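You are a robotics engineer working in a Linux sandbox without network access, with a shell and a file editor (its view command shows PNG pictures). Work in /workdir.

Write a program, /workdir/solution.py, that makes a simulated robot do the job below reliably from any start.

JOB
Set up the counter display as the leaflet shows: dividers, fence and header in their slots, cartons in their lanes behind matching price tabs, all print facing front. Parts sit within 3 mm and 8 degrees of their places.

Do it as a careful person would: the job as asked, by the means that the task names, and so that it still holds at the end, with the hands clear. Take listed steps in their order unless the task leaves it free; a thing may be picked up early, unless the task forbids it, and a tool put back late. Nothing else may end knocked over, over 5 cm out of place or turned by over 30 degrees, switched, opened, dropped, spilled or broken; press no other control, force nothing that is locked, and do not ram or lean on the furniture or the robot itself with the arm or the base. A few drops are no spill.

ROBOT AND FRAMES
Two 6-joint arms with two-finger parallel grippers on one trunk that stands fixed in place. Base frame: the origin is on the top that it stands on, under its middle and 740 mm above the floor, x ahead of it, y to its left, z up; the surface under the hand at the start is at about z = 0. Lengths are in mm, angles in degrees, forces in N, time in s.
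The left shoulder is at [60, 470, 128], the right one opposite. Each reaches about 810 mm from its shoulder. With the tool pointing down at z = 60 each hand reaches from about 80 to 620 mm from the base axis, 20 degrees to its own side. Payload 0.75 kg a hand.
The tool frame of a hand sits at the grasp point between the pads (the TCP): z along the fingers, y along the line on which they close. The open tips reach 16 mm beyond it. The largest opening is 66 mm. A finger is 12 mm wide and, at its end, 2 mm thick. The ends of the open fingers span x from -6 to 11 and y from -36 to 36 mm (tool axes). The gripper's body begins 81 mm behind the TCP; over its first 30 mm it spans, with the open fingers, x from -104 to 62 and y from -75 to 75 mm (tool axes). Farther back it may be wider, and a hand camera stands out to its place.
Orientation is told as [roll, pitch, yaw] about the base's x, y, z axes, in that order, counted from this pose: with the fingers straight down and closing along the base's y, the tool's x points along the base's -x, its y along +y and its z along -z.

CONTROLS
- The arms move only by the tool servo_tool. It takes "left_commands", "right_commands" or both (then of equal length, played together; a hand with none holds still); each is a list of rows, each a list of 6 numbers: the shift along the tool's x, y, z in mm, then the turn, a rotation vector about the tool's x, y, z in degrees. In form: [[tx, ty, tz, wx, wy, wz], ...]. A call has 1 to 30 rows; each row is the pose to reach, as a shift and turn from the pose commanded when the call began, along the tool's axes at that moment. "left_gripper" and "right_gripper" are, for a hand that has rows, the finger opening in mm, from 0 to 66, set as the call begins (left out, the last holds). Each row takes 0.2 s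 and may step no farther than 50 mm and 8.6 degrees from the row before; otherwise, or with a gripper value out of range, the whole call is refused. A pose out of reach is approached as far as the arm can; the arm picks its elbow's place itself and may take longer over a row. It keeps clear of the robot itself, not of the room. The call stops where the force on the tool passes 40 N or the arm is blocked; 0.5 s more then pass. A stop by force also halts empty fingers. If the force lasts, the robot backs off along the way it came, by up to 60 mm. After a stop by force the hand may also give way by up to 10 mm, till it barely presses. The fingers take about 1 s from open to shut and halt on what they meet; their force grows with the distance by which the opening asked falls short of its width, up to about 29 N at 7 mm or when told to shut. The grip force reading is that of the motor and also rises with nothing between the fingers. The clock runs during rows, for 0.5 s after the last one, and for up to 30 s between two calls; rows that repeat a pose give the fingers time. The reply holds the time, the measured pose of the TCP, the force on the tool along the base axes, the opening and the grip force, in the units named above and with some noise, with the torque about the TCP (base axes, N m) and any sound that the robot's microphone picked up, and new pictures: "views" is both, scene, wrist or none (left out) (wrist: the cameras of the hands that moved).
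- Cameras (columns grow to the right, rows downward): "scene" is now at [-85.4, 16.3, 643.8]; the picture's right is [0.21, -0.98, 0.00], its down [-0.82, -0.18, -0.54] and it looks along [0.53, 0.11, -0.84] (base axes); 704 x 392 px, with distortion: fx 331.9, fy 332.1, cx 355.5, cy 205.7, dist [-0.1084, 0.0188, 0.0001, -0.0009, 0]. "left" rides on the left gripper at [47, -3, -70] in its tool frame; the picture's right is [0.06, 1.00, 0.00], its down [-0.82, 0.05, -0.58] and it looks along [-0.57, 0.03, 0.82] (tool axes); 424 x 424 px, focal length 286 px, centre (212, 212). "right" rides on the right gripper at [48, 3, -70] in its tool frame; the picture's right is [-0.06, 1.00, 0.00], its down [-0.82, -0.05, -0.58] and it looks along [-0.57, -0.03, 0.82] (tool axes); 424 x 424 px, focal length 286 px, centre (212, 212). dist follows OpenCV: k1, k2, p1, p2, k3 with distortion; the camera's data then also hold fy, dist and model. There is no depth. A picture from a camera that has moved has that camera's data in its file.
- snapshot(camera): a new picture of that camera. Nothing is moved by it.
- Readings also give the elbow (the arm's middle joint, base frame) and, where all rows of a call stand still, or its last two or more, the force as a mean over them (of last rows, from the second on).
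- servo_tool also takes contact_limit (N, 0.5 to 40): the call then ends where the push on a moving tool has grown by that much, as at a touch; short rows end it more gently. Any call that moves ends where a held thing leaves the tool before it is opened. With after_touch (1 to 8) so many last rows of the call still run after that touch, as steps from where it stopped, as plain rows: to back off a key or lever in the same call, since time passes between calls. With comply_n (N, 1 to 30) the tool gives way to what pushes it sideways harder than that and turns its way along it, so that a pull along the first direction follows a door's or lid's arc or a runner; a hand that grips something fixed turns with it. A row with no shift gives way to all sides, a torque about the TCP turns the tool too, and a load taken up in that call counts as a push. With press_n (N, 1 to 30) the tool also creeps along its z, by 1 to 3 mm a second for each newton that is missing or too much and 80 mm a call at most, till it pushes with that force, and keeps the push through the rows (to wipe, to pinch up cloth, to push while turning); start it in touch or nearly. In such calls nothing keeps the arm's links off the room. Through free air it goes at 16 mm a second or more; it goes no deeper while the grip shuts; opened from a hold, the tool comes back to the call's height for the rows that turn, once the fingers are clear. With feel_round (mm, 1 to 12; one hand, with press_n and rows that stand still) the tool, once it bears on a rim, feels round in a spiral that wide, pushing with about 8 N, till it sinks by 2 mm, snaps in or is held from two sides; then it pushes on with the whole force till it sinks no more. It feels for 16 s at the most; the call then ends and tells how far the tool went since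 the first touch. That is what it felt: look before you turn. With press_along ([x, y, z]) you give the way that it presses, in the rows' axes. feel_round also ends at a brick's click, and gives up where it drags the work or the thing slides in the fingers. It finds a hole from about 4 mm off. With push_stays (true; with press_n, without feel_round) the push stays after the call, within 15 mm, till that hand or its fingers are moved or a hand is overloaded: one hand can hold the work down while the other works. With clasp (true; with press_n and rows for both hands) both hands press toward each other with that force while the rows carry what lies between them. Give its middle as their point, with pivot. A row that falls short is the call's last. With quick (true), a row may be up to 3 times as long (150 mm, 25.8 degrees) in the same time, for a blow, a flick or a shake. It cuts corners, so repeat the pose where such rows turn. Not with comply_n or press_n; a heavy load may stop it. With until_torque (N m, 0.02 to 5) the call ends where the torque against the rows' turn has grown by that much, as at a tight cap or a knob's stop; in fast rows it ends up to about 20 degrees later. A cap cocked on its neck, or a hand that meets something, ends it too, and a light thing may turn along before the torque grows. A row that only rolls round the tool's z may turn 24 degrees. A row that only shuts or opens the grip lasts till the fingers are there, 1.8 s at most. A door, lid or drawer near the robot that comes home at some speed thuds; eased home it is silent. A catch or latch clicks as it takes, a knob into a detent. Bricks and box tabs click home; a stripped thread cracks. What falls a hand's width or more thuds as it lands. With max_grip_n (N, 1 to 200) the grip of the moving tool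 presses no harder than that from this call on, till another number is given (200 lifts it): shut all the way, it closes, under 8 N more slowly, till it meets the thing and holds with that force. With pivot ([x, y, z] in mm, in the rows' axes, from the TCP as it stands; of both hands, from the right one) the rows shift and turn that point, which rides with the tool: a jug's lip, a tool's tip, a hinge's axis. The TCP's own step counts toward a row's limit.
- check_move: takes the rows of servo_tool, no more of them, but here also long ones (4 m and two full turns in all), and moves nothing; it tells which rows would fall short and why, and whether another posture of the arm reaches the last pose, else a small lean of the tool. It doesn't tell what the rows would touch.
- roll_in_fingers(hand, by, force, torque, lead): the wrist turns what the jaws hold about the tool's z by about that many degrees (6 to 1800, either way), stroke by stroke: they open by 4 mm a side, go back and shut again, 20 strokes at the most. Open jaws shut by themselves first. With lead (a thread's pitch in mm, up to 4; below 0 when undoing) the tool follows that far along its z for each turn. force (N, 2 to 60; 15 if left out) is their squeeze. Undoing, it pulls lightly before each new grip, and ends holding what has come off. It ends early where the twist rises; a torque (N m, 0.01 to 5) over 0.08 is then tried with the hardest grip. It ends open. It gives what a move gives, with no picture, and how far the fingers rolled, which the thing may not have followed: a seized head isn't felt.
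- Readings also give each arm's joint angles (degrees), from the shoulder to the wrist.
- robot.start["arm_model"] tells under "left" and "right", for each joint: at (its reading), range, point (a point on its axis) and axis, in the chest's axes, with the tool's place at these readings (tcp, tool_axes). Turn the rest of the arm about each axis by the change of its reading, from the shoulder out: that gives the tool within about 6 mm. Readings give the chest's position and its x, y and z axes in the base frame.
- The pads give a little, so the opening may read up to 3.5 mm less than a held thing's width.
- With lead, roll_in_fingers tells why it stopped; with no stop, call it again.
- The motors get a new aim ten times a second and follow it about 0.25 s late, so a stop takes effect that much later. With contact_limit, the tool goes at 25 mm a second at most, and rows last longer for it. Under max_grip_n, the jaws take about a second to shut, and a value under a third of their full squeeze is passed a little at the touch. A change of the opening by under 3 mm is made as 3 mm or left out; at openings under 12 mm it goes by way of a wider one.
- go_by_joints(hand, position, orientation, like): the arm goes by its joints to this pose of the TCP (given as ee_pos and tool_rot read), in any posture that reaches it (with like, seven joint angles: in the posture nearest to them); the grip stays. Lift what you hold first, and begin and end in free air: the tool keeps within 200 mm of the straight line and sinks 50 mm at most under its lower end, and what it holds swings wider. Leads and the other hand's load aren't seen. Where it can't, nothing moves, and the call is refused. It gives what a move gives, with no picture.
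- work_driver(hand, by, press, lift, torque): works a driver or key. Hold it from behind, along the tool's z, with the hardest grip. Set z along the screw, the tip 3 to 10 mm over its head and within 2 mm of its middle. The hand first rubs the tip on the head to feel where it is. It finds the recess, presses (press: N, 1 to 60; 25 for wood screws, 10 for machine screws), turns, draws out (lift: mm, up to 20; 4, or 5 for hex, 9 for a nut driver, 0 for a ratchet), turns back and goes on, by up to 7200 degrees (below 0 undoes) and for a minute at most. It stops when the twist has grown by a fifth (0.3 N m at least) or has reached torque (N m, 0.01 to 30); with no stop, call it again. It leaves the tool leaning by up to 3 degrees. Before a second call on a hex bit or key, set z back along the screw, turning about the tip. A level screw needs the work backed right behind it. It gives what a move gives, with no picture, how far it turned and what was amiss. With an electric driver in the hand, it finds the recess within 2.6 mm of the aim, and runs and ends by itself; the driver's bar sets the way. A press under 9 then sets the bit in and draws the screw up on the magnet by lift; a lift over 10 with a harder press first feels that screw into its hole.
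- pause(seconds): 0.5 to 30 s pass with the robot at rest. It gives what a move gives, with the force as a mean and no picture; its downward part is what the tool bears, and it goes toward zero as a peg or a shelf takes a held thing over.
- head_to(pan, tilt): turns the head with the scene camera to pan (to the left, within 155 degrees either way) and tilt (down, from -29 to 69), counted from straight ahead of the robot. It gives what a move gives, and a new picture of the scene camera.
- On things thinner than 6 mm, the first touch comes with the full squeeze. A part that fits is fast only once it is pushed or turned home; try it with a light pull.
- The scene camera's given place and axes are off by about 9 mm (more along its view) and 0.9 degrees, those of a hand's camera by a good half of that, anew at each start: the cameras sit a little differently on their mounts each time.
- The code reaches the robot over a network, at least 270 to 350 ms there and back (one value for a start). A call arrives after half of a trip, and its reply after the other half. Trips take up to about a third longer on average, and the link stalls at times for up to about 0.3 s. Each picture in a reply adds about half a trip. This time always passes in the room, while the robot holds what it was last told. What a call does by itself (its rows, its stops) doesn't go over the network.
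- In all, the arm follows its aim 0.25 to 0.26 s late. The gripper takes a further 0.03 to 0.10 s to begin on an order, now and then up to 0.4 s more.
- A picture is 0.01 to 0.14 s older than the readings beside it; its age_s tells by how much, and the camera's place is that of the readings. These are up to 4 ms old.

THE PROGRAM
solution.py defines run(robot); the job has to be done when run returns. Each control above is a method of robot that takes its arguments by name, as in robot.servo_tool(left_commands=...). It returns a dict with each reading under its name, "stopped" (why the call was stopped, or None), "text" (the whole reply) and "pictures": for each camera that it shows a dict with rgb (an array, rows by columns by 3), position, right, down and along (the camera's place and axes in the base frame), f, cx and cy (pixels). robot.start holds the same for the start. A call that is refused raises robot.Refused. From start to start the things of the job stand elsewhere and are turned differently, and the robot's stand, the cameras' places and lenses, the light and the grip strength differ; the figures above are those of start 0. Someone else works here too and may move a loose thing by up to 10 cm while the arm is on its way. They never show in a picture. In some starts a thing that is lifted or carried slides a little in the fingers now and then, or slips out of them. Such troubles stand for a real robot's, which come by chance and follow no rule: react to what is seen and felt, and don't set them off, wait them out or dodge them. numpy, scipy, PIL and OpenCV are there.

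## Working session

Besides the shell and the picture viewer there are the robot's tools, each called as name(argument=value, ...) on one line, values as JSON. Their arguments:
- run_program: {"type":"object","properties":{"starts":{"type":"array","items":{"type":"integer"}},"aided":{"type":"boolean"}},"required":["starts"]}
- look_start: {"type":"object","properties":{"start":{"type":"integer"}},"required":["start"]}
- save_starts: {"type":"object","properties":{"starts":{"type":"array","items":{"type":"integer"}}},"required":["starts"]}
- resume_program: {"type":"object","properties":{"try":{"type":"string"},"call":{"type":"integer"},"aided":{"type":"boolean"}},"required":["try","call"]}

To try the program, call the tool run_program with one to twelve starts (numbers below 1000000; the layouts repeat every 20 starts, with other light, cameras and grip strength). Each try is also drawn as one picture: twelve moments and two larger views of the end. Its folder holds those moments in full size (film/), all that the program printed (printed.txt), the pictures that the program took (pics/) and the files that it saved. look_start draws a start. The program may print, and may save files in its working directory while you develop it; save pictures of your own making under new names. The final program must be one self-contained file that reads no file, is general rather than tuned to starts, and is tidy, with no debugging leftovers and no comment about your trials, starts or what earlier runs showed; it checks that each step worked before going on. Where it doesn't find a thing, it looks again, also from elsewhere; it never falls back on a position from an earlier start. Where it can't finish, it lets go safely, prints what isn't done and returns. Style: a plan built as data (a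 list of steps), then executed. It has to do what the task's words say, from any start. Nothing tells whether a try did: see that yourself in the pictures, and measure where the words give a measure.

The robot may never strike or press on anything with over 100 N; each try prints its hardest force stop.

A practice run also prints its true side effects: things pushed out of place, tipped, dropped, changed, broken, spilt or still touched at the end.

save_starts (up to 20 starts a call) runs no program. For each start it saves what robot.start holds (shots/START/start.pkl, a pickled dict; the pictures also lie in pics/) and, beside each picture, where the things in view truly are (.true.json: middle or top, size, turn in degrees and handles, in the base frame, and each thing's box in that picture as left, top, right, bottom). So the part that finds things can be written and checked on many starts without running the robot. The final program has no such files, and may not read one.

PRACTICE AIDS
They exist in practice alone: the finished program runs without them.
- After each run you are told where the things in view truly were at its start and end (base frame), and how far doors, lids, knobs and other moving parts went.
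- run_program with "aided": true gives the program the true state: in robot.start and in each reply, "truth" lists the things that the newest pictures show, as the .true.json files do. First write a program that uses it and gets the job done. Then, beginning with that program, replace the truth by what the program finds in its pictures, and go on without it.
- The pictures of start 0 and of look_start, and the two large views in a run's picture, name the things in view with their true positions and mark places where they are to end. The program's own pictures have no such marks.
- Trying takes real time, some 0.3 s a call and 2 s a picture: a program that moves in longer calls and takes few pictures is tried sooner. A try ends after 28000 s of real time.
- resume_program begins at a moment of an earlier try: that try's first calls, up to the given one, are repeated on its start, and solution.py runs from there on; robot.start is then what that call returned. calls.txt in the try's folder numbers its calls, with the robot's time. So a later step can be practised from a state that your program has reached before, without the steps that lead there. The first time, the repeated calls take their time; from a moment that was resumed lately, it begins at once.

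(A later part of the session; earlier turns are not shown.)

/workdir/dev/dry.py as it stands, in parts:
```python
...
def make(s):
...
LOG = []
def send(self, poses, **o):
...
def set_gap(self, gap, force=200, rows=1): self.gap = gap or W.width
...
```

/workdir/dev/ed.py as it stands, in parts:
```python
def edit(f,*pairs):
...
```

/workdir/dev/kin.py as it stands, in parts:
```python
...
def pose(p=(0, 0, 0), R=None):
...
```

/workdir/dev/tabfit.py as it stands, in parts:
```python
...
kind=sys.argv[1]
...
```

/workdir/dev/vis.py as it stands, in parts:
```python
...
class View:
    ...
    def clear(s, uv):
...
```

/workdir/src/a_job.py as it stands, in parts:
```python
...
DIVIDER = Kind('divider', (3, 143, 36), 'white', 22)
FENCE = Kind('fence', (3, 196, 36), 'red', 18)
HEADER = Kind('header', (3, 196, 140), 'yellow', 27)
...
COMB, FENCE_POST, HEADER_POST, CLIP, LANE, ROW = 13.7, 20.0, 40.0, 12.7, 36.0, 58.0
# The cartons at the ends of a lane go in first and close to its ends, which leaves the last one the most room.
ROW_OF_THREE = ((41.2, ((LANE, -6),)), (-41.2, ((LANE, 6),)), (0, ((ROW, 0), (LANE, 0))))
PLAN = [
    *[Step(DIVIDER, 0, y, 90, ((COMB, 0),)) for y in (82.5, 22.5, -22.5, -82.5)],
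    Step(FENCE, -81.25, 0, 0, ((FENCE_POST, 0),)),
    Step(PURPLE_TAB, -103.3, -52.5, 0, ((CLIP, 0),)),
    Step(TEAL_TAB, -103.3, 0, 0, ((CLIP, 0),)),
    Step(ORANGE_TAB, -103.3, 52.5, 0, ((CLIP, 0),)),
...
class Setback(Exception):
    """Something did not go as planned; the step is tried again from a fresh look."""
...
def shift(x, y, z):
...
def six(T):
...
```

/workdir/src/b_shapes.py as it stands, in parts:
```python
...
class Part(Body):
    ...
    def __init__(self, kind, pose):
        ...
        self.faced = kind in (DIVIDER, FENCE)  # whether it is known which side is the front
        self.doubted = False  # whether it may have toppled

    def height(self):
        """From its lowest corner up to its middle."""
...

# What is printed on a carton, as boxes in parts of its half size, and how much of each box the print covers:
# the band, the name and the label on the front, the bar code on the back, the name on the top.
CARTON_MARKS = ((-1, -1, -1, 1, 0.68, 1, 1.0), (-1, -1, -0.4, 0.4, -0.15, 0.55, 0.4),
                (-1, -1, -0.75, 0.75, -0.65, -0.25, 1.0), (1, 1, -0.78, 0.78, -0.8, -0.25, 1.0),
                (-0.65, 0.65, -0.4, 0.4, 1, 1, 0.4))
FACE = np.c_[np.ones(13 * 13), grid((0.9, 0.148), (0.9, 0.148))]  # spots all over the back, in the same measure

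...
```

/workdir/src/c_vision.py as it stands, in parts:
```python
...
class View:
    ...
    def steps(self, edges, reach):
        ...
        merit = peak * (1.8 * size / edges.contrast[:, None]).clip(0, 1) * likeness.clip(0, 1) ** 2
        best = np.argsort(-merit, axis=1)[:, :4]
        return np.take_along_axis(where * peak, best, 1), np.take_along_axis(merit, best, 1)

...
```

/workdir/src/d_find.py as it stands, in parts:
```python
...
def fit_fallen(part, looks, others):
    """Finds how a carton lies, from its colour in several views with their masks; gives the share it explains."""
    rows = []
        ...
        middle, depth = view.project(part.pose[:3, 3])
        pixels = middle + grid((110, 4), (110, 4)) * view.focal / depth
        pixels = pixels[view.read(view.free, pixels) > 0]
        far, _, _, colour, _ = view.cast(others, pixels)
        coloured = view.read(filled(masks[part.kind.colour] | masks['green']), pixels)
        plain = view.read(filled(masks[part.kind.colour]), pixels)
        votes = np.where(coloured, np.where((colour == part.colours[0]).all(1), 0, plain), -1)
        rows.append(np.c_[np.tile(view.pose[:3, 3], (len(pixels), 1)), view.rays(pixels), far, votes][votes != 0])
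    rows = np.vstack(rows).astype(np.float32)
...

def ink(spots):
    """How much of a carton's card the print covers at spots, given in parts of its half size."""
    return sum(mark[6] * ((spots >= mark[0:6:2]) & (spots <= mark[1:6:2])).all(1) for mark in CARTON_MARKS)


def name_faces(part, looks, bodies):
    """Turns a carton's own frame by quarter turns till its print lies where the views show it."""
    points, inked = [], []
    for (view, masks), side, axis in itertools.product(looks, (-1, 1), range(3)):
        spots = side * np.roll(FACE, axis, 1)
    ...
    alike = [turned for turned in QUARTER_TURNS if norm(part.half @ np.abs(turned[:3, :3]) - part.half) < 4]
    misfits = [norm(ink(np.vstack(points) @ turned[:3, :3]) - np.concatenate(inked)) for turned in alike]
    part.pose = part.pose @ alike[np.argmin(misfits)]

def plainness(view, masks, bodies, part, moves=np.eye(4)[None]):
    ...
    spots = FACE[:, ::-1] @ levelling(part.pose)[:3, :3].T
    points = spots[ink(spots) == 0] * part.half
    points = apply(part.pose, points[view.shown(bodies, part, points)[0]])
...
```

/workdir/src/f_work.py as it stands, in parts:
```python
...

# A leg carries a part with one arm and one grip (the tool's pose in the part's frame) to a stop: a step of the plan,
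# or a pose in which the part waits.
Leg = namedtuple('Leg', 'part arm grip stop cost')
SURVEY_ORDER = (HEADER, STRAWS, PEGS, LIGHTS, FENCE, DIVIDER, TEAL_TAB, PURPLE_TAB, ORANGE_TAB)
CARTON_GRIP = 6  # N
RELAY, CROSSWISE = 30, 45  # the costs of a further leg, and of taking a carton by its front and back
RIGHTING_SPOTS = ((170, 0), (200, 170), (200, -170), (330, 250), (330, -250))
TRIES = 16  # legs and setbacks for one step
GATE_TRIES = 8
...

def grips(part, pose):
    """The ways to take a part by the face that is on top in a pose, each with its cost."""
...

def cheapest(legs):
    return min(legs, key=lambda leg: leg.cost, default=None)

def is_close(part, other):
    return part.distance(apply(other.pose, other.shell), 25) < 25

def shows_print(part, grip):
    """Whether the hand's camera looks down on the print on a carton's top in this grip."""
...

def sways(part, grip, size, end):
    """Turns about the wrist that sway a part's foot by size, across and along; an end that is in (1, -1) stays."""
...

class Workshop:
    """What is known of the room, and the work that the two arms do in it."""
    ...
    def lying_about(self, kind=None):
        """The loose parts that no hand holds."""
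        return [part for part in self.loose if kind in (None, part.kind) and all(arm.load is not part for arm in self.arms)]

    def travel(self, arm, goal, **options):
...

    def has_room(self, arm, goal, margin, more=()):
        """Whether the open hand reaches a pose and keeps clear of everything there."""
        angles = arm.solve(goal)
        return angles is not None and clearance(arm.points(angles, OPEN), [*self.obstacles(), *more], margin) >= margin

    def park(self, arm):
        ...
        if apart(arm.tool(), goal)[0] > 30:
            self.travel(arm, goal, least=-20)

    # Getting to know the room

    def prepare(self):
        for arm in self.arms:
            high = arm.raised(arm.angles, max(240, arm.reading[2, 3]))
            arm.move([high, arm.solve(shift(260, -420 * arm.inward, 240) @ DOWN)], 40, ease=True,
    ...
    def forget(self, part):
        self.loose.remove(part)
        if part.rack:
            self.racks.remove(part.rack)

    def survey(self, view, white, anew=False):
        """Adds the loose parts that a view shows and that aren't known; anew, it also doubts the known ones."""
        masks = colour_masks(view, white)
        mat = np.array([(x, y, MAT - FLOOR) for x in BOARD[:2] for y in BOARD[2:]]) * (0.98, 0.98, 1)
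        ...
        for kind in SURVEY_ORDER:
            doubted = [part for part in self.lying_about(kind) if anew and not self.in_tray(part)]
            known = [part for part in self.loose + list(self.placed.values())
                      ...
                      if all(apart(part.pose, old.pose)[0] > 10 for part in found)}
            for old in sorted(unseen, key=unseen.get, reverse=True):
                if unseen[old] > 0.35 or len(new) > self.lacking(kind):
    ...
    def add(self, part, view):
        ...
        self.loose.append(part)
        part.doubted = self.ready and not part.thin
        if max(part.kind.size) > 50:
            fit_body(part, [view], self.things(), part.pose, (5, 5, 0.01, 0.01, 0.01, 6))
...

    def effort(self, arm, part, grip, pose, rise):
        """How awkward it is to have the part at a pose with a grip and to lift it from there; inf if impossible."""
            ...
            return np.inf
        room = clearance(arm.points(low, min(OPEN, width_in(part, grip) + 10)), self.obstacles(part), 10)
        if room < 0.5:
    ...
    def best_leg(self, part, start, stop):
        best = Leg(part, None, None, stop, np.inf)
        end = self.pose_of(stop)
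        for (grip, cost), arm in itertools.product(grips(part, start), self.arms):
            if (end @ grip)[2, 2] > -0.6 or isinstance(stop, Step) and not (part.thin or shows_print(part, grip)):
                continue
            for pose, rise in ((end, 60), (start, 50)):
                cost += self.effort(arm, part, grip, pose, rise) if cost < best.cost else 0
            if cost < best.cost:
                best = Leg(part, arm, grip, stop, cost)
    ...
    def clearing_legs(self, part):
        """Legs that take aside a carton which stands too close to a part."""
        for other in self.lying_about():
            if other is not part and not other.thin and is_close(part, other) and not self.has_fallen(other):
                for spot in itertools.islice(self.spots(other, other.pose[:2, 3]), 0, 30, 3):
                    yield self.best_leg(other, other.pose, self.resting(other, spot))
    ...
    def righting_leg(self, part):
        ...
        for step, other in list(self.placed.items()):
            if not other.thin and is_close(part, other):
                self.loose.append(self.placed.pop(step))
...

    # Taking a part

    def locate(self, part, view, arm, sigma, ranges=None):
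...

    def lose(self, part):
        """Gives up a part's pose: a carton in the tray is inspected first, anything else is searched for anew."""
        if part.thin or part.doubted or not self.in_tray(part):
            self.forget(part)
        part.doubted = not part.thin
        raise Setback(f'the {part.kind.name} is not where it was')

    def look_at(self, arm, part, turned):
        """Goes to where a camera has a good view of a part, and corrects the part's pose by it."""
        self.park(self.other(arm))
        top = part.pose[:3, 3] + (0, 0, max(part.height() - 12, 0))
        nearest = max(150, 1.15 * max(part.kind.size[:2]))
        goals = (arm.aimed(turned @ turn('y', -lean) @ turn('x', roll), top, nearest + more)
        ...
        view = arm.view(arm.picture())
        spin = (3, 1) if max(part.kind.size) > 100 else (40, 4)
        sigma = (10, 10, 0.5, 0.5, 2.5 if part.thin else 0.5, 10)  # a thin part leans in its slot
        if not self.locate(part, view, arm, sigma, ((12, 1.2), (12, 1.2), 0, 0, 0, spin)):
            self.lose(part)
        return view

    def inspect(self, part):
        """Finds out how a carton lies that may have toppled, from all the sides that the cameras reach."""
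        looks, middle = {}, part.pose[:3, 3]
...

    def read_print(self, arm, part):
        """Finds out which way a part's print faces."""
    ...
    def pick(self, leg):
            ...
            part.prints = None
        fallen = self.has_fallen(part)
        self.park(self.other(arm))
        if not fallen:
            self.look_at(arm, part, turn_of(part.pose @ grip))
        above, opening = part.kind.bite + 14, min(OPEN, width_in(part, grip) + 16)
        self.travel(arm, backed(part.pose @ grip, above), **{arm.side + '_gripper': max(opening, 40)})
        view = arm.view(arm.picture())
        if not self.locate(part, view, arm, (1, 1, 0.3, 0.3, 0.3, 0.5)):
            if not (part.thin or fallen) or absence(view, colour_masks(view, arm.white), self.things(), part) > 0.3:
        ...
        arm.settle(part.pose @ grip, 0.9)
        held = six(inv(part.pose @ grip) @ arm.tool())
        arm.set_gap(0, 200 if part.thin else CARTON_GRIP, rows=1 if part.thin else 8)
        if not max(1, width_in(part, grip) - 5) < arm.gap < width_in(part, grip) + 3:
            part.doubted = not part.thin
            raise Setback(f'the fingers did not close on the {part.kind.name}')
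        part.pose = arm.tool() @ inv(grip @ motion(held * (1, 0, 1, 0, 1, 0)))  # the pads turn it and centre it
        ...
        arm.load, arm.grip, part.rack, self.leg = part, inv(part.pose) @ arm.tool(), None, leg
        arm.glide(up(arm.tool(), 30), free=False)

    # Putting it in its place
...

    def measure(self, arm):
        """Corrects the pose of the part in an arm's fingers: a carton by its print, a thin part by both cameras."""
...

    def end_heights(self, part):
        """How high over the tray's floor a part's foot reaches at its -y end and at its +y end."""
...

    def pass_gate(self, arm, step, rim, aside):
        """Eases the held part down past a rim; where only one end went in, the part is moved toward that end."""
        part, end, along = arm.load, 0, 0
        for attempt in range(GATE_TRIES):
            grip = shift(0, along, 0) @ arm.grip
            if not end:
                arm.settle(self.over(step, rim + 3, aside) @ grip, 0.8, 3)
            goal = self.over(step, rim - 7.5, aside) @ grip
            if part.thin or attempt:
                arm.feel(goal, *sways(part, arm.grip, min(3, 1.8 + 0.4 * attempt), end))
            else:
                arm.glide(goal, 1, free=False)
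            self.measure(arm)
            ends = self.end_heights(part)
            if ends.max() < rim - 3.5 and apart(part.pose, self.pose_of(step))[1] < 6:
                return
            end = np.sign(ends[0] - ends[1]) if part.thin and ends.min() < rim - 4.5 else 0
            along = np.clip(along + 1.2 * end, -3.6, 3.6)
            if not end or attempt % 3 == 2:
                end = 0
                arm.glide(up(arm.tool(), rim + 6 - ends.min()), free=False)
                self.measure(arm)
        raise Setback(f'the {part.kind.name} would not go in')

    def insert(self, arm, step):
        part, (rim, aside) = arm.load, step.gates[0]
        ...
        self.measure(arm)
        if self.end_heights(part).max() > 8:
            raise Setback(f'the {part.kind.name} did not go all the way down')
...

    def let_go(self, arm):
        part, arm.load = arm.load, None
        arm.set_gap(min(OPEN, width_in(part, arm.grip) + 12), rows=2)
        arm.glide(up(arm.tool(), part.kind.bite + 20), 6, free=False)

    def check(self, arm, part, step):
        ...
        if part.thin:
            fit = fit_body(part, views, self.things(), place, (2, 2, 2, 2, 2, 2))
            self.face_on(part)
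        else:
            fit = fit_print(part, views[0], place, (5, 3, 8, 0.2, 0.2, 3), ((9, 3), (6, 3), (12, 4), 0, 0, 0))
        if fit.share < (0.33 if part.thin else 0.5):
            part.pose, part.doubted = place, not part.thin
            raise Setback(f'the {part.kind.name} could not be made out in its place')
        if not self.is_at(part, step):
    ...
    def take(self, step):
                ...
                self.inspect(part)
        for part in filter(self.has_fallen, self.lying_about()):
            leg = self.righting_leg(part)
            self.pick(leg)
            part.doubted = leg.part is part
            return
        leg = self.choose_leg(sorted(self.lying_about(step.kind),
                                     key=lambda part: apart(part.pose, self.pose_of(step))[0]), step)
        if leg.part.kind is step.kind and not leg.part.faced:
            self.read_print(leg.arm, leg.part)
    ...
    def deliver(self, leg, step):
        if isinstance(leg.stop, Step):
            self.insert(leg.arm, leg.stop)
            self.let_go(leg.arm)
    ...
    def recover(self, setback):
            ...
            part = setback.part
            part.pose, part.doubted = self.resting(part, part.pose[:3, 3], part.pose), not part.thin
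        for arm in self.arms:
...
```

```bash
cd /workdir/dev && cat ed.py && cp -r ../src ../src_016 && python - <<'EOF'
from ed import edit
edit('c_vision.py',
("""        best = np.argsort(-merit, axis=1)[:, :4]
""","""        tint = (edges.change - edges.change.mean(1, keepdims=True)) * edges.contrast[:, None]  # shadows have none
        merit *= ((2.5 * (jump * tint[:, None]).sum(2) + 0.03) / ((tint ** 2).sum(1, keepdims=True) + 0.03)).clip(0, 1)
        best = np.argsort(-merit, axis=1)[:, :4]
"""))
edit('a_job.py',
("(0, ((ROW, 0), (LANE, 0))))","(0.5, ((ROW, -0.3), (LANE, -0.3))))"))
edit('b_shapes.py',
("""        self.doubted = False  # whether it may have toppled
""","""        self.doubted = False  # whether it may have toppled
        self.marks = CARTON_MARKS if not self.thin else {DIVIDER: (), FENCE: (), HEADER: HEADER_MARKS}.get(kind, TAB_MARKS)
"""),
("""# What is printed on a carton, as boxes in parts of its half size, and how much of each box the print covers:
# the band, the name and the label on the front, the bar code on the back, the name on the top.
""","""# What is printed on a part, as boxes in parts of its half size, and how much of each box the print covers.
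# A carton has a band, a name and a label on the front, a bar code on the back and a name on the top.
"""),
("""FACE = np.c_""","""TAB_MARKS = ((-1, -1, -0.8, 0.8, -0.06, 0.56, 0.6),)
HEADER_MARKS = ((-1, -1, -1, 1, 0.4, 1, 1.0),)
FACE = np.c_"""))
edit('d_find.py',
('''"""Finds how a carton lies, from''','''"""Finds how a part lies, from'''),
("""        pixels = middle + grid((110, 4), (110, 4)) * view.focal / depth
""","""        reach = max(110, norm(part.half) + 50)
        pixels = middle + grid((reach, reach / 27.4), (reach, reach / 27.4)) * view.focal / depth
"""),
("""        far, _, _, colour, _ = view.cast(others, pixels)
        coloured = view.read(filled(masks[part.kind.colour] | masks['green']), pixels)
        plain = view.read(filled(masks[part.kind.colour]), pixels)
        votes = np.where(coloured, np.where((colour == part.colours[0]).all(1), 0, plain), -1)
""","""        far, _, _, behind, _ = view.cast(others, pixels)
        coloured = view.read(filled(masks[part.kind.colour] | masks['green']), pixels)
        plain = view.read(filled(masks[part.kind.colour]), pixels)
        telling = (behind != part.colours[0]).any(1)
        if part.kind is DIVIDER:  # the table and all print look white as well
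            telling = np.any([(behind == COLOURS[name]).all(1) for name in ('mat', 'wood', 'grey')], 0)
        votes = np.where(coloured, plain & telling, -1)
"""),
('''def ink(spots):
    """How much of a carton's card the print covers at spots, given in parts of its half size."""
    return sum(mark[6] * ((spots >= mark[0:6:2]) & (spots <= mark[1:6:2])).all(1) for mark in CARTON_MARKS)
''','''def ink(part, spots):
    """How much of a part the print covers at spots, given in parts of its half size."""
    return sum(mark[6] * ((spots >= mark[0:6:2]) & (spots <= mark[1:6:2])).all(1) for mark in part.marks)
'''),
('''"""Turns a carton's own frame by quarter turns till its print lies where the views show it."""''',
 '''"""Turns a part's own frame by quarter turns till its print lies where the views show it; else top up."""'''),
("""    misfits = [norm(ink(np.vstack(points) @ turned[:3, :3]) - np.concatenate(inked)) for turned in alike]
""","""    misfits = [norm(ink(part, np.vstack(points) @ turned[:3, :3]) - np.concatenate(inked))
               - 0.01 * (part.pose @ turned)[2, 2] for turned in alike]
"""),
("spots[ink(spots) == 0]","spots[ink(part, spots) == 0]"),
("    points, inked = [], []\n","    points, inked = [np.zeros((0, 3))], [[]]\n"))
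edit('f_work.py',
("""# A leg carries a part with one arm and one grip (the tool's pose in the part's frame) to a stop: a step of the plan,
# or a pose in which the part waits.""","""# A leg carries a part with one arm and one grip (the tool's pose in the part's frame) to a stop: a step of the plan,
# a pose in which the part waits, or None for the other hand."""),
("TRIES = 16","""PASSING_POSES = [shift(240, 0, 205) @ turn('z', yaw + back) @ turn('y', lean)
                 for yaw in (90, 110, 70) for back in (0, 180) for lean in (35, -35)]
TRIES = 16"""),
(("def grips(part, pose):","def cheapest("),'''def reaching(height, turned):
    """The tool, turned as given, with its pads over the origin and its fingertips down at a height."""
    tips, middle = apply(turned, np.array([(-3, 0, 16), (9, 0, 16)])), apply(turned, np.array([3, 0, 8]))
    return shift(-middle[0], -middle[1], height - tips[:, 2].min()) @ turned


def grips(part, pose):
    """The ways to take a part by the face that is on top in a pose, each with its cost."""
    level = levelling(pose)
    top = part.half @ np.abs(level[:3, 2])
    yaws = {90: 0, -90: 0} if part.thin else {0: 0, 180: 0, 90: CROSSWISE, -90: CROSSWISE}
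    for yaw, tilt, sign in itertools.product(yaws, (0, 10, 20, 30, 38, 45, 52), (1, -1)):
        yield (level @ reaching(top - part.kind.bite, leaned(yaw, sign * tilt)),
               yaws[yaw] + 0.3 * tilt + 2 * max(0, tilt - 38))


def edge_grips(part):
    """The ways to pinch a thin part that lies flat by two edges, so that the middle of its top edge stays free."""
    face = turn('y', np.copysign(90, part.pose[2, 0]))
    ways = ((0, 0), (180, 0)) if part.kind.size[1] < OPEN else itertools.product((90, -90), (48, -48, 62, -62))
    grips = (shift(0, along, 0) @ face @ reaching(-0.8, leaned(yaw, 0)) for yaw, along in ways)
    return [grip for grip in grips if width_in(part, grip) < OPEN]


'''),
(("def is_close(","def shows_print("),'''def space_between(part, other):
    return part.distance(apply(other.pose, other.shell), 100)


'''),
(("def sways(","class Workshop:"),'''def sways(part, grip, size):
    """Turns about the wrist that sway a part's foot by size, across and along."""
    foot = apply(inv(grip), part.half * (0, 0, -1)) - WRIST
    return [np.degrees(share * size * np.cross(foot, grip[axis, :3]) / (foot @ foot)) for axis, share in enumerate((1, 0.8))]


'''),
("""        return [part for part in self.loose if kind in (None, part.kind) and all(arm.load is not part for arm in self.arms)]
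""","""        return [part for part in self.loose if kind in (None, part.kind) and not self.holder(part)]

    def holder(self, part):
        return next((arm for arm in self.arms if arm.load is part), None)
"""),
("""    def has_room(self, arm, goal, margin, more=()):
        \"\"\"Whether the open hand reaches a pose and keeps clear of everything there.\"\"\"
        angles = arm.solve(goal)
        return angles is not None and clearance(arm.points(angles, OPEN), [*self.obstacles(), *more], margin) >= margin
""","""    def has_room(self, arm, goal, margin):
        \"\"\"Whether the open hand reaches a pose and keeps clear of everything there.\"\"\"
        angles, other = arm.solve(goal), self.other(arm)
        obstacles = self.obstacles() + (other.bodies() if other.load else [])
        return angles is not None and clearance(arm.points(angles, OPEN), obstacles, margin) >= margin
"""),
("""            self.travel(arm, goal, least=-20)
""","""            self.travel(arm, goal, least=-20)

    def make_way(self, arm, part=None):
        \"\"\"Parks the other arm, unless it holds out the part.\"\"\"
        if not (part and self.other(arm).load is part):
            self.park(self.other(arm))
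"""),
("""        self.loose.remove(part)
        if part.rack:
            self.racks.remove(part.rack)
""","""        self.loose.remove(part)
        self.unrack(part)

    def unrack(self, part):
        \"\"\"Drops the rack in which a part was thought to stand.\"\"\"
        self.racks, part.rack = [rack for rack in self.racks if rack is not part.rack], None
"""),
(("            doubted = [part for part in self.lying_about(kind) if anew","            for old in sorted(unseen"),
"""            former = [part for part in self.lying_about(kind) if anew and not self.in_tray(part)]
            known = [part for part in self.loose + list(self.placed.values())
                     if part not in former and kind.colour in (part.kind.colour, 'white')]
            found = find_parts(view, masks, kind, known, self.ground, self.lacking(kind) + len(former))
            new = [part for part in found if all(apart(part.pose, old.pose)[0] > 10 for old in former)]
            unseen = {old: absence(view, masks, self.things(), old) * (kind is not DIVIDER) for old in former
                      if all(apart(part.pose, old.pose)[0] > 10 for part in found)}
"""),
("        part.doubted = self.ready and not part.thin\n","        part.doubted = self.ready\n"),
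("""    def effort(self, arm, part, grip, pose, rise):""","""    def effort(self, arm, part, grip, pose, rise, more=()):"""),
("""min(OPEN, width_in(part, grip) + 10)), self.obstacles(part), 10)""","""min(OPEN, width_in(part, grip) + 10)), [*self.obstacles(part), *more], 10)"""),
("""        end = self.pose_of(stop)
        for (grip, cost), arm in itertools.product(grips(part, start), self.arms):
""","""        end, holder = self.pose_of(stop), self.holder(part)
        arms, busy = ([self.other(holder)], holder.bodies()) if holder else (self.arms, [])
        for (grip, cost), arm in itertools.product(grips(part, start), arms):
"""),
("""            for pose, rise in ((end, 60), (start, 50)):
                cost += self.effort(arm, part, grip, pose, rise) if cost < best.cost else 0
""","""            for pose, rise, more in ((end, 60, []), (start, 50, busy)):
                cost += self.effort(arm, part, grip, pose, rise, more) if cost < best.cost else 0
"""),
("""        for other in self.lying_about():
            if other is not part and not other.thin and is_close(part, other) and not self.has_fallen(other):
""","""        for other in sorted(self.lying_about(), key=partial(space_between, part)):
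            if other is not part and not other.thin and space_between(part, other) < 45 and not self.has_fallen(other):
"""),
("""            if not other.thin and is_close(part, other):""","""            if not other.thin and space_between(part, other) < 25:"""),
("""    # Taking a part
""","""    def lifting_leg(self, part):
        \"\"\"A leg that lifts a thin part which lies flat to the other hand, or else makes room for it.\"\"\"
        legs = [Leg(part, arm, grip, None, self.effort(arm, part, grip, part.pose, 50))
                for arm in self.arms for grip in edge_grips(part)]
        leg = cheapest(leg for leg in legs if leg.cost < np.inf) or next(filter(None, self.clearing_legs(part)), None)
        if not leg:
            raise Setback(f'no way to grip the fallen {part.kind.name}')
        return leg

    # Taking a part
"""),
(("    def lose(self, part):","    def look_at("),'''    def lose(self, part):
        """Gives up a part's pose: one in the tray is inspected first, any other is searched for anew."""
        if not self.holder(part) and (part.doubted or not self.in_tray(part)):
            self.forget(part)
        part.doubted = True
        raise Setback(f'the {part.kind.name} is not where it was')

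'''),
("""        self.park(self.other(arm))
        top = part.pose""","""        self.make_way(arm, part)
        top = part.pose"""),
("""        spin = (3, 1) if max(part.kind.size) > 100 else (40, 4)
        sigma = (10, 10, 0.5, 0.5, 2.5 if part.thin else 0.5, 10)  # a thin part leans in its slot
        if not self.locate(part, view, arm, sigma, ((12, 1.2), (12, 1.2), 0, 0, 0, spin)):
            self.lose(part)
""","""        sigma = (10, 10, 0.5, 0.5, 2.5 if part.thin else 0.5, 10)  # a thin part leans in its slot
        ranges = standing_ranges(part)
        if self.holder(part):
            sigma, ranges = (5, 5, 5, 3, 3, 3), ((7.2, 1.2), (7.2, 1.2), (7.2, 1.2), (4, 4), 0, (4, 4))
        if not self.locate(part, view, arm, sigma, ranges):
            self.lose(part)
"""),
("def shows_print(",'''def standing_ranges(part):
    """How far to search for a part that stands upright."""
    return (12, 1.2), (12, 1.2), 0, 0, 0, (3, 1) if max(part.kind.size) > 100 else (40, 4)


def shows_print('''),
(("    def inspect(self, part):","    def read_print("),'''    def looks_at(self, middle):
        """Views of a point from all the sides that the cameras reach, each with its colour masks."""
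        looks = {}
        for arm in sorted(self.arms, key=lambda arm: middle[1] * arm.inward):
            for yaw in range(-150, 180, 60):
                goals = (arm.aimed(leaned(yaw, tilt), middle, distance) for tilt in (10, -5, -20) for distance in (250, 210))
                goal = None if yaw in looks else next((goal for goal in goals if self.has_room(arm, goal, 40)), None)
                if goal is not None:
                    self.make_way(arm)
                    self.travel(arm, goal, margin=35, **{arm.side + '_gripper': OPEN})
                    view = arm.view(arm.picture())
                    looks[yaw] = view, colour_masks(view, arm.white)
        return list(looks.values())

    def inspect(self, part):
        """Finds out how a part lies that may have toppled."""
        looks, before = self.looks_at(part.pose[:3, 3]), part.pose
        views = [view for view, _ in looks]
        if len(looks) < 2:
            self.lose(part)
        if not part.thin or fit_body(part, views, self.things(), before, (10, 10, 3, 3, 3, 10),
                                     standing_ranges(part)).share < 0.5:
            self.unrack(part)
            part.pose = before
            share = fit_fallen(part, looks, [body for body in self.things() if body is not part])
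            if part.thin:
                share = 0.15 + fit_body(part, views, self.things(), part.pose, (4, 4, 4, 6, 6, 6)).share
            if share < 0.5:
                self.lose(part)
        name_faces(part, looks, self.things())
        part.doubted, part.faced, part.prints = False, True, None
        level = part.pose @ levelling(part.pose)
        flat = turn('z', np.degrees(np.arctan2(level[1, 0], level[0, 0]))) @ levelling(part.pose).T
        flat = self.resting(part, part.pose[:3, 3], flat)
        if max(apart(part.pose, flat)) < (3 if part.thin else 9):
            part.pose = flat

    def has_fallen(self, part):
        if part.thin:
            return part.pose[2, 2] < 0.75
        return part.pose[2, 2] < 0.985 or part.pose[2, 3] > self.resting(part, part.pose[:3, 3])[2, 3] + 8

'''),
("""        fallen = self.has_fallen(part)
        self.park(self.other(arm))
""","""        fallen, giver, by_edges = self.has_fallen(part), self.holder(part), leg.stop is None
        self.make_way(arm, part)
"""),
("""min(OPEN, width_in(part, grip) + 16)
""","""min(OPEN, width_in(part, grip) + (9 if by_edges else 16))
"""),
("""        if not self.locate(part, view, arm, (1, 1, 0.3, 0.3, 0.3, 0.5)):""",
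 """        if not self.locate(part, view, arm, (2, 2, 1, 1, 1, 2) if by_edges or giver else (1, 1, 0.3, 0.3, 0.3, 0.5)):"""),
("""        arm.set_gap(0, 200 if part.thin else CARTON_GRIP, rows=1 if part.thin else 8)
        if not max(1, width_in(part, grip) - 5) < arm.gap < width_in(part, grip) + 3:
            part.doubted = not part.thin
""","""        if by_edges:
            arm.glide(part.pose @ grip @ shift(0, 0, 3), 1, free=False)
        arm.set_gap(0, EDGE_GRIP if by_edges else 200 if part.thin else CARTON_GRIP, rows=8)
        if not max(1, width_in(part, grip) - 5) < arm.gap < width_in(part, grip) + 3:
            part.doubted = True
"""),
("""        arm.glide(up(arm.tool(), 30), free=False)
""","""        part.doubted = False
        if giver:
            self.let_go(giver, giver.tool() @ shift(0, 0, -40))
        else:
            arm.glide(up(arm.tool(), 30), free=False)

    def hold_out(self, arm):
        \"\"\"Shows the part in an arm's fingers to the other hand, with its top edge up.\"\"\"
        goals = [pose @ arm.grip for pose in PASSING_POSES]
        goals = [goal for goal in goals if goal[1:3, 2] @ (arm.inward, -1) > 1.2 and arm.solve(goal) is not None]
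        if not goals:
            raise Setback(f'the {arm.load.kind.name} cannot be passed on')
        self.travel(arm, goals[self.setbacks % len(goals)], margin=30)

    def hand_over(self, giver, step):
        \"\"\"Passes a part that is held by its edges to the other hand, which takes it by its faces.\"\"\"
        part, taker = giver.load, self.other(giver)
        self.park(taker)
        self.hold_out(giver)
        if part.marks and giver.grip[0, 2] < 0:  # its print was underneath
            view = self.look_at(taker, part, turn_of(part.pose @ leaned(0, 0)))
            name_faces(part, [(view, colour_masks(view, taker.white))], self.scene(taker))
            giver.grip = inv(part.pose) @ giver.tool()
            if part.pose[2, 2] < 0:
                self.park(taker)
                self.hold_out(giver)
        leg = self.plan_leg(part, step)
        if not leg:
            raise Setback(f'the {part.kind.name} cannot be taken over')
        self.pick(leg)
"""),
("CARTON_GRIP = 6  # N","CARTON_GRIP, EDGE_GRIP = 6, 12  # N"),
(("    def measure(self, arm):","    def end_heights("),'''    def fit_thin(self, part, views, frame, sigma, wide_sigma, ranges):
        """Corrects a thin part's pose; where it isn't well seen near that pose, after a wider search. Gives the share."""
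        expected = part.pose
        fit = fit_body(part, views, self.things(), frame, sigma)
        if fit.share < 0.6:
            near, part.pose = part.pose, expected
            wide = fit_body(part, views, self.things(), frame, wide_sigma, ranges)
            if wide.share > fit.share + 0.08 and wide.count > 1.15 * fit.count:
                fit = wide
            else:
                part.pose = near if fit.share > 0.3 else expected
        self.face_on(part)
        return fit.share

    def measure(self, arm):
        """Corrects the pose of the part in an arm's fingers: a carton by its print, a thin part by both cameras."""
        part = arm.load
        views = [self.sight(camera) for camera in ([arm, self.other(arm)] if part.thin else [arm])]
        part.pose = expected = arm.tool() @ inv(arm.grip)
        if part.thin:
            self.fit_thin(part, views, arm.tool(), (4, 0.7, 3, 0.2, 3, 0.3), (10, 0.7, 10, 0.2, 10, 0.3),
                          ((16, 1.3), 0, (16, 1.3), 0, (24, 1.5), 0))
        elif fit_print(part, views[0], arm.tool(), (10, 1, 10, 1, 10, 1),
                       ((12, 3), 0, (16, 4), 0, (24, 8), 0)).share < 0.4:
            part.pose, part.doubted = expected, True
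            raise Setback(f'the {part.kind.name} has shifted in the fingers')
        arm.grip = inv(part.pose) @ arm.tool()

'''),
(("    def pass_gate(","    def insert("),'''    def pass_gate(self, arm, step, rim, aside):
        """Eases the held part down past a rim; where only one end went in, the next try is nearer to that end."""
        part, along = arm.load, 0
        for attempt in range(GATE_TRIES):
            arm.settle(self.over(step, rim + 3, aside) @ shift(0, along, 0) @ arm.grip, 0.8, 3)
            for depth in (7.5, 11.5):
                goal = self.over(step, rim - depth, aside) @ shift(0, along, 0) @ arm.grip
                if part.thin or attempt:
                    arm.feel(goal, *sways(part, arm.grip, min(3, 1.8 + 0.4 * attempt)))
                else:
                    arm.glide(goal, 1, free=False)
                self.measure(arm)
                ends = self.end_heights(part)
                if ends.max() < rim - 3.5 and apart(part.pose, self.pose_of(step))[1] < 6:
                    return
                if np.ptp(ends) > 3.5 or arm.force[2] > 4:
                    break
            if part.thin and np.ptp(ends) > 3.5:
                along = np.clip(along + np.sign(ends[0] - ends[1]), -3, 3)
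            arm.glide(up(arm.tool(), max(2, rim + 6 - ends.min())), free=False)
            self.measure(arm)
        raise Setback(f'the {part.kind.name} would not go in')

'''),
("        if self.end_heights(part).max() > 8:","        if self.end_heights(part).max() > (5.5 if part.thin else 8):"),
("""    def let_go(self, arm):
        part, arm.load = arm.load, None
        arm.set_gap(min(OPEN, width_in(part, arm.grip) + 12), rows=2)
        arm.glide(up(arm.tool(), part.kind.bite + 20), 6, free=False)
""","""    def let_go(self, arm, away=None):
        \"\"\"Opens the fingers and draws back to a pose, or straight up.\"\"\"
        part, arm.load = arm.load, None
        arm.set_gap(min(OPEN, width_in(part, arm.grip) + 12), rows=2)
        arm.glide(up(arm.tool(), part.kind.bite + 20) if away is None else away, 6, free=False)
"""),
("""            fit = fit_body(part, views, self.things(), place, (2, 2, 2, 2, 2, 2))
            self.face_on(part)
        else:
            fit = fit_print(part, views[0], place, (5, 3, 8, 0.2, 0.2, 3), ((9, 3), (6, 3), (12, 4), 0, 0, 0))
        if fit.share < (0.33 if part.thin else 0.5):
            part.pose, part.doubted = place, not part.thin
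""","""            share = self.fit_thin(part, views, place, (2, 2, 2, 2, 2, 2), (2, 4, 8, 10, 2, 2),
                                  (0, (3, 1), (10, 1), (16, 2), 0, 0))
        else:
            share = fit_print(part, views[0], place, (5, 3, 8, 0.2, 0.2, 3), ((9, 3), (6, 3), (12, 4), 0, 0, 0)).share
        if share < (0.42 if part.thin else 0.5):
            part.pose, part.doubted = place, True
"""),
("""                self.park(self.other(arm))
                self.travel(arm, goal, **{arm.side + '_gripper': OPEN})
                self.survey""","""                self.make_way(arm)
                self.travel(arm, goal, **{arm.side + '_gripper': OPEN})
                self.survey"""),
("""        for part in filter(self.has_fallen, self.lying_about()):
            leg = self.righting_leg(part)
            self.pick(leg)
            part.doubted = leg.part is part
            return
        leg = self.choose_leg(sorted(self.lying_about(step.kind),
                                     key=lambda part: apart(part.pose, self.pose_of(step))[0]), step)
""","""        standing = [part for part in self.lying_about(step.kind) if not self.has_fallen(part)]
        for part in filter(self.has_fallen, self.lying_about()):
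            if not part.thin:
                leg = self.righting_leg(part)
                self.pick(leg)
                part.doubted = leg.part is part
                return
            if part.kind is step.kind and (self.in_tray(part) or not standing):
                return self.pick(self.lifting_leg(part))
        leg = self.choose_leg(sorted(standing, key=lambda part: apart(part.pose, self.pose_of(step))[0]), step)
"""),
("""        if isinstance(leg.stop, Step):
            self.insert(""","""        if leg.stop is None:
            self.hand_over(leg.arm, step)
        elif isinstance(leg.stop, Step):
            self.insert("""),
("self.resting(part, part.pose[:3, 3], part.pose), not part.thin","self.resting(part, part.pose[:3, 3], part.pose), True"),
)
EOF
cd .. && ./build.sh "" && cat dev/dry.py | head -50
```

```text
def edit(f,*pairs):
    f='/workdir/src/'+f if '/' not in f else f
    s=open(f).read()
    for a,b in pairs:
        if isinstance(a,tuple):
            assert s.count(a[0])==1,(s.count(a[0]),a[0])
            i=s.index(a[0]); j=s.index(a[1],i) if a[1] else len(s); s=s[:i]+b+s[j:]
        else:
            assert s.count(a)==1,(s.count(a),a)
            s=s.replace(a,b)
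    open(f,'w').write(s)
1959 solution.py
from fits import *
G = globals(); import lib; L = lib.__dict__
OFF = lambda s: {0:(0,0),9:(0,0),12:(50,-100),13:(50,0),17:(50,0)}.get(s % 20,(50,-50))
class Fake:
    class Refused(Exception): pass
def make(s):
    d, parts = shot(s % 20); r = Fake(); r.start = d
    w = Workshop(r); off = OFF(s)
    for b in (w.tray,w.board,w.table,w.leaflet): b.pose = shift(295.3+off[0],5+off[1],FLOOR)
    parts.append(Part(LIGHTS, shift(340+off[0],174+off[1],41)))
    w.loose = parts
    if s > 100: parts[8].pose = shift(-38, 1, 0) @ parts[8].pose
    for p in parts:
        p.faced = True
        if p.thin: p.rack = Body(rack_boxes(p), p.pose); w.racks.append(p.rack)
    return w
LOG = []
def send(self, poses, **o):
    if self.side + '_gripper' in o: self.gap = o[self.side + '_gripper']
    for p in poses[::2] + poses[-1:]:
        self.aim = self.reading = p; self.angles = joint_angles(self.side, p)
        if self.load: self.load.pose = self.tool() @ inv(self.grip)
        if W.other(self): LOG.append(clearance(self.points(self.angles, self.gap, self.load, self.grip), W.other(self).bodies(), 30))
    W.rows += len(poses) + 4
Arm.send = send
def set_gap(self, gap, force=200, rows=1): self.gap = gap or W.width
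Arm.set_gap = set_gap
Arm.picture = lambda self: self.robot.start['pictures'][self.side]
L['PLAY'] = np.zeros(6)
L['fit_body'] = lambda *a, **k: Fit(1, 100, np.eye(6))
Workshop.look_around = lambda self: [self.park(a) for a in sorted(self.arms, key=lambda arm: arm.tool()[1, 3] * arm.inward)]
Workshop.sight = lambda self, arm: None
Workshop.survey = lambda self, *a: None
Workshop.face_on = lambda self, p: None
Workshop.locate = lambda *a: True
def wrap(cls, name, before=None, after=None):
    old = getattr(cls, name)
    def new(self, *a, **k):
        if before: before(self, *a, **k)
        r = old(self, *a, **k)
        if after: after(self, r, *a, **k)
        return r
    setattr(cls, name, new)
def gd(g): return 'y%.0f t%.0f' % (np.degrees(np.arctan2(-g[0, 1], g[1, 1])), np.degrees(np.arcsin(g[2, 0])))
L['fit_print'] = lambda *a, **k: Fit(1, 100, np.eye(6))
L['learn_print'] = lambda part, v: setattr(part, 'prints', 1)
Workshop.inspect = lambda w, p: setattr(p, 'doubted', False)
def on_pick(w, leg):
    part = leg.part
    w.width = width_in(part, leg.grip)
```

```bash
cd /workdir/dev && python - <<'EOF'
from ed import edit
edit('f_work.py',
("reaching(-0.8, leaned(yaw, 0))","reaching(1, leaned(yaw, 0))"),
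("""        held = six(inv(part.pose @ grip) @ arm.tool())
        if by_edges:
            arm.glide(part.pose @ grip @ shift(0, 0, 3), 1, free=False)
""","""        if by_edges:  # the fingertips go down onto what it lies on
            arm.glide(part.pose @ grip @ shift(0, 0, 6), 1, free=False)
        held = six(inv(part.pose @ grip) @ arm.tool())
"""))
EOF
sed -n 50,90p dry.py; cat dryfall.py
```

```text
    w.width = width_in(part, leg.grip)
    print(' | %s %s %s c%.0f %s' % (part.kind.name[:3], leg.arm.side[0], gd(leg.grip), leg.cost, '' if isinstance(leg.stop, Step) else leg.stop[:2, 3].round()), end='')
wrap(Workshop, 'pick', on_pick)
0 and wrap(Workshop, 'watch', after=lambda w, r, a, *k: print(' | watch', a.tool()[:3, 3].round(), gd(a.tool()), end=''))
if __name__ == '__main__':
  for s in map(int, sys.argv[1:]):
    W = make(s); W.rows = 0; LOG.clear(); t = time.time(); print('\nlayout', s, end='')
    for a in W.arms: a.send([shift(260, -420 * a.inward, 240) @ DOWN])
    W.ready = True; W.work(PLAN); W.finish(); print('\n  placed', len(W.placed), end='')
    print('\n  arm-arm %.0f rows %d cpu %.0f' % (min(LOG), W.rows, time.time() - t))
from dry import *
import dry
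rng=np.random.default_rng(int(sys.argv[1]))
for trial in range(int(sys.argv[2])):
    s=int(rng.choice([0,13,3,12])); W=dry.W=make(s); W.rows=0; W.ready=True; t=time.time()
    for a in W.arms: a.send([shift(260, -420 * a.inward, 240) @ DOWN])
    teal=rng.random()<0.3; n=14 if teal else int(rng.choice([8,9,11]))
    for st in PLAN[:n]:
        p=W.lying_about(st.kind)[-1]; p.pose=W.pose_of(st); W.accept(p,st)
    st=PLAN[n]; p=W.lying_about(st.kind)[-1]
    while True:
        Q=QUARTER_TURNS[rng.integers(24)]
        if Q[2,2]>0.9: continue
        lane=rng.random()<0.3
        if lane: p.pose=W.tray.pose@shift(rng.uniform(-40,40),rng.choice([-52.5,0,52.5]),0)@Q
        else: p.pose=shift(rng.uniform(150,470),rng.uniform(-120,330),0)@turn('z',rng.uniform(0,360))@Q
        p.pose=up(W.resting(p,p.pose[:3,3],p.pose),0.1)
        if clearance(apply(p.pose,p.shell),W.obstacles(p),5)>0 and (lane or not W.in_tray(p)): break
    print('\nL%d'%s,p.kind.name[:4],'lane' if lane else '',p.pose[:3,3].round(),'top',p.pose[:3,2].round(1),end='')
    for k in range(5):
        if not W.has_fallen(p): break
        try: W.advance(st)
        except Setback as e: print(' !',e,end=''); W.recover(e)
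    print(' ->','FALLEN' if W.has_fallen(p) else 'ok','%.0fs'%(time.time()-t),end='')
```

```bash
cd /workdir/dev && sed -i "s/'' if isinstance(leg.stop, Step) else leg.stop\[:2, 3\].round()/'' if isinstance(leg.stop, Step) else 'AIR' if leg.stop is None else leg.stop[:2, 3].round()/" dry.py && cat > dryflat.py <<'EOF'
from dry import *
import dry
rng=np.random.default_rng(int(sys.argv[1]))
L['name_faces']=lambda part,*a: setattr(part,'pose',part.pose@turn('x',180*rng.integers(2)))
L['colour_masks']=lambda *a: None
for trial in range(int(sys.argv[2])):
    s=int(rng.choice([0,13,3,12])); W=dry.W=make(s); W.rows=0; W.ready=True; t=time.time(); LOG.clear()
    for a in W.arms: a.send([shift(260, -420 * a.inward, 240) @ DOWN])
    n=int(rng.choice([3,3,4,5,6,7]))
    for st in PLAN[:n]:
        p=W.lying_about(st.kind)[-1]; p.pose=W.pose_of(st); p.rack=None; W.accept(p,st)
    st=PLAN[n]; p=W.lying_about(st.kind)[-1]; a,b=p.pose[:3,3],W.pose_of(st)[:3,3]; p.rack=None; yaw0=p.pose
    for k in range(2000):
        spot=a+rng.uniform(0,1)*(b-a)+rng.normal(0,15+k/20,3)
        p.pose=up(W.resting(p,spot,turn('z',rng.normal(0,15+k/20))@turn_of(yaw0)@turn('y',rng.choice([90,-90]))),0.1)
        if clearance(apply(p.pose,p.shell),W.obstacles(p),5)>0 and min(space_between(p,o) for o in W.things() if o not in (p,W.table,W.board))>0: break
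    print('\nL%d'%s,p.kind.name[:4],six(inv(W.tray.pose)@p.pose)[:3].round(),end='')
    for k in range(5):
        if st in W.placed: break
        try: W.advance(st)
        except Setback as e: print(' !',e,end=''); W.recover(e)
    print(' ->','ok' if st in W.placed else 'FAILED','aa %.0f %.0fs'%(min(LOG),time.time()-t),end='')
EOF
(timeout 500 python dryflat.py 1 14 > /tmp/a1.txt 2>&1 &) ; timeout 500 python dryflat.py 2 14 > /tmp/a2.txt 2>&1; sleep 20; cat /tmp/a1.txt /tmp/a2.txt | sed 's/\( ! [^!|]*\)\1\+/\1.../' | cut -c1-250
```

```text
L13 purp [-107.   89.    2.] | pur l y-0 t-90 c18 AIR | pur r y90 t-0 c26  -> ok aa 3 2s
L13 oran [-132.   61.   -4.] | ora l y-0 t-90 c15 AIR | ora r y90 t-10 c26  -> ok aa 6 2s
L12 fenc [ -81. -207.   -4.] | fen r y45 t0 c15 AIR | fen l y-90 t-20 c28  -> ok aa 10 2s
L13 fenc [ -71. -251.   -4.] | fen r y45 t-0 c15 AIR | fen l y-90 t-10 c16  -> ok aa 8 1s
L12 purp [-104.  131.   -4.] | peg l y-0 t-0 c0 [310.  80.] | peg l y-0 t-0 c0 [310.  80.] | peg l y-0 t-0 c0 [310.  80.] | peg l y-0 t-0 c0 [310.  80.] | peg l y-0 t-0 c0 [310.  80.] -> FAILED aa 30 1s
L13 divi [ 22. -94.   2.] | div r y-45 t-0 c15 AIR | div l y-90 t-30 c38  -> ok aa 0 1s
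L13 oran [-117.  316.   -4.] | peg l y-0 t-0 c0 [170. 240.] | peg l y-0 t-0 c0 [170. 240.] | peg l y-0 t-0 c0 [170. 240.] | peg l y-0 t-0 c0 [170. 240.] | peg l y-0 t-0 c0 [170. 240.] -> FAILED aa 30 1s
L0 divi [  -0. -133.   -4.] ! no way to grip the fallen divider... -> FAILED aa 30 0s
L3 teal [-118.  195.   -4.] | tea l y-0 t90 c16 AIR | tea r y90 t-0 c24  -> ok aa 6 2s
L13 divi [ -15. -140.   -4.] | div r y-45 t-0 c15 AIR | div l y-90 t-38 c26  -> ok aa 30 1s
L3 fenc [ -86. -232.   -4.] | fen r y45 t-0 c15 AIR | fen l y-90 t-10 c15  -> ok aa 18 3s
L13 teal [-91. 132.  -4.] | peg l y-0 t-0 c0 [170. 180.] ! no way to grip the fallen teal tab... -> FAILED aa 30 1s
L12 purp [-94. 137.  -4.] | peg l y-0 t-0 c0 [320.  80.] | peg l y-0 t-0 c0 [320.  80.] | peg l y-0 t-0 c0 [320.  80.] | peg l y-0 t-0 c0 [320.  80.] | peg l y-0 t-0 c0 [320.  80.] -> FAILED aa 30 1s
L12 purp [-102.   54.    2.] ! no way to grip the fallen purple tab... -> FAILED aa 30 0s
L12 divi [  14. -131.   -4.] | div r y-45 t-0 c19 AIR ! the divider cannot be taken over... -> FAILED aa 30 2s
L12 divi [  21. -146.   -4.] ! no way to grip the fallen divider... -> FAILED aa 30 0s
L13 teal [-100.  207.   -4.] | peg l y-0 t-0 c0 [170. 240.] | peg l y-0 t-0 c0 [320. 180.] | peg l y-0 t-0 c0 [170. 240.] | peg l y-0 t-0 c0 [170. 240.] | peg l y-0 t-0 c0 [170. 240.] -> FAILED aa 30 1s
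L13 divi [  10. -138.   -4.] ! no way to grip the fallen divider... -> FAILED aa 30 0s
L3 divi [  11. -105.    2.] | div r y-45 t-0 c15 AIR ! the divider cannot be taken over... -> FAILED aa 30 1s
L0 teal [-130.  137.   -4.] | tea l y-0 t-90 c15 AIR | tea r y90 t-0 c26  -> ok aa 3 2s
L0 purp [-108.  -44.    2.] ! no way to grip the fallen purple tab... -> FAILED aa 30 0s
L0 purp [-134.    5.   -4.] | pur l y-0 t-90 c15 AIR | pur r y90 t-0 c26  -> ok aa 3 2s
L0 teal [-82. 194.  -4.] | peg l y-0 t-0 c0 [120. 180.] | peg l y-0 t-0 c16 [410. 180.] ! no way to grip the fallen teal tab... -> FAILED aa 30 1s
L0 purp [-103.  135.   -4.] | peg l y-0 t-0 c0 [120. 180.] | peg l y-0 t-0 c0 [120. 180.] | peg l y-0 t-0 c0 [120. 180.] | peg l y-0 t-0 c0 [120. 180.] | peg l y-0 t-0 c0 [120. 180.] -> FAILED aa 30 2s
L3 divi [  21. -131.   -4.] ! no way to grip the fallen divider... -> FAILED aa 30 0s
L12 purp [-136.    6.   -4.] | pur r y-0 t-90 c15 AIR ! the purple tab cannot be taken over... -> FAILED aa 30 2s
L0 teal [-110.  213.   -4.] | peg l y-0 t-0 c0 [260. 260.] | peg l y-0 t-0 c0 [260. 260.] | peg l y-0 t-0 c0 [260. 260.] | peg l y-0 t-0 c0 [260. 260.] | peg l y-0 t-0 c0 [260. 260.] -> FAILED aa 30 1s
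L0 fenc [ -93. -230.   -4.] | fen r y45 t0 c16 AIR | fen l y-90 t-0 c24  -> ok aa 4 2s
```

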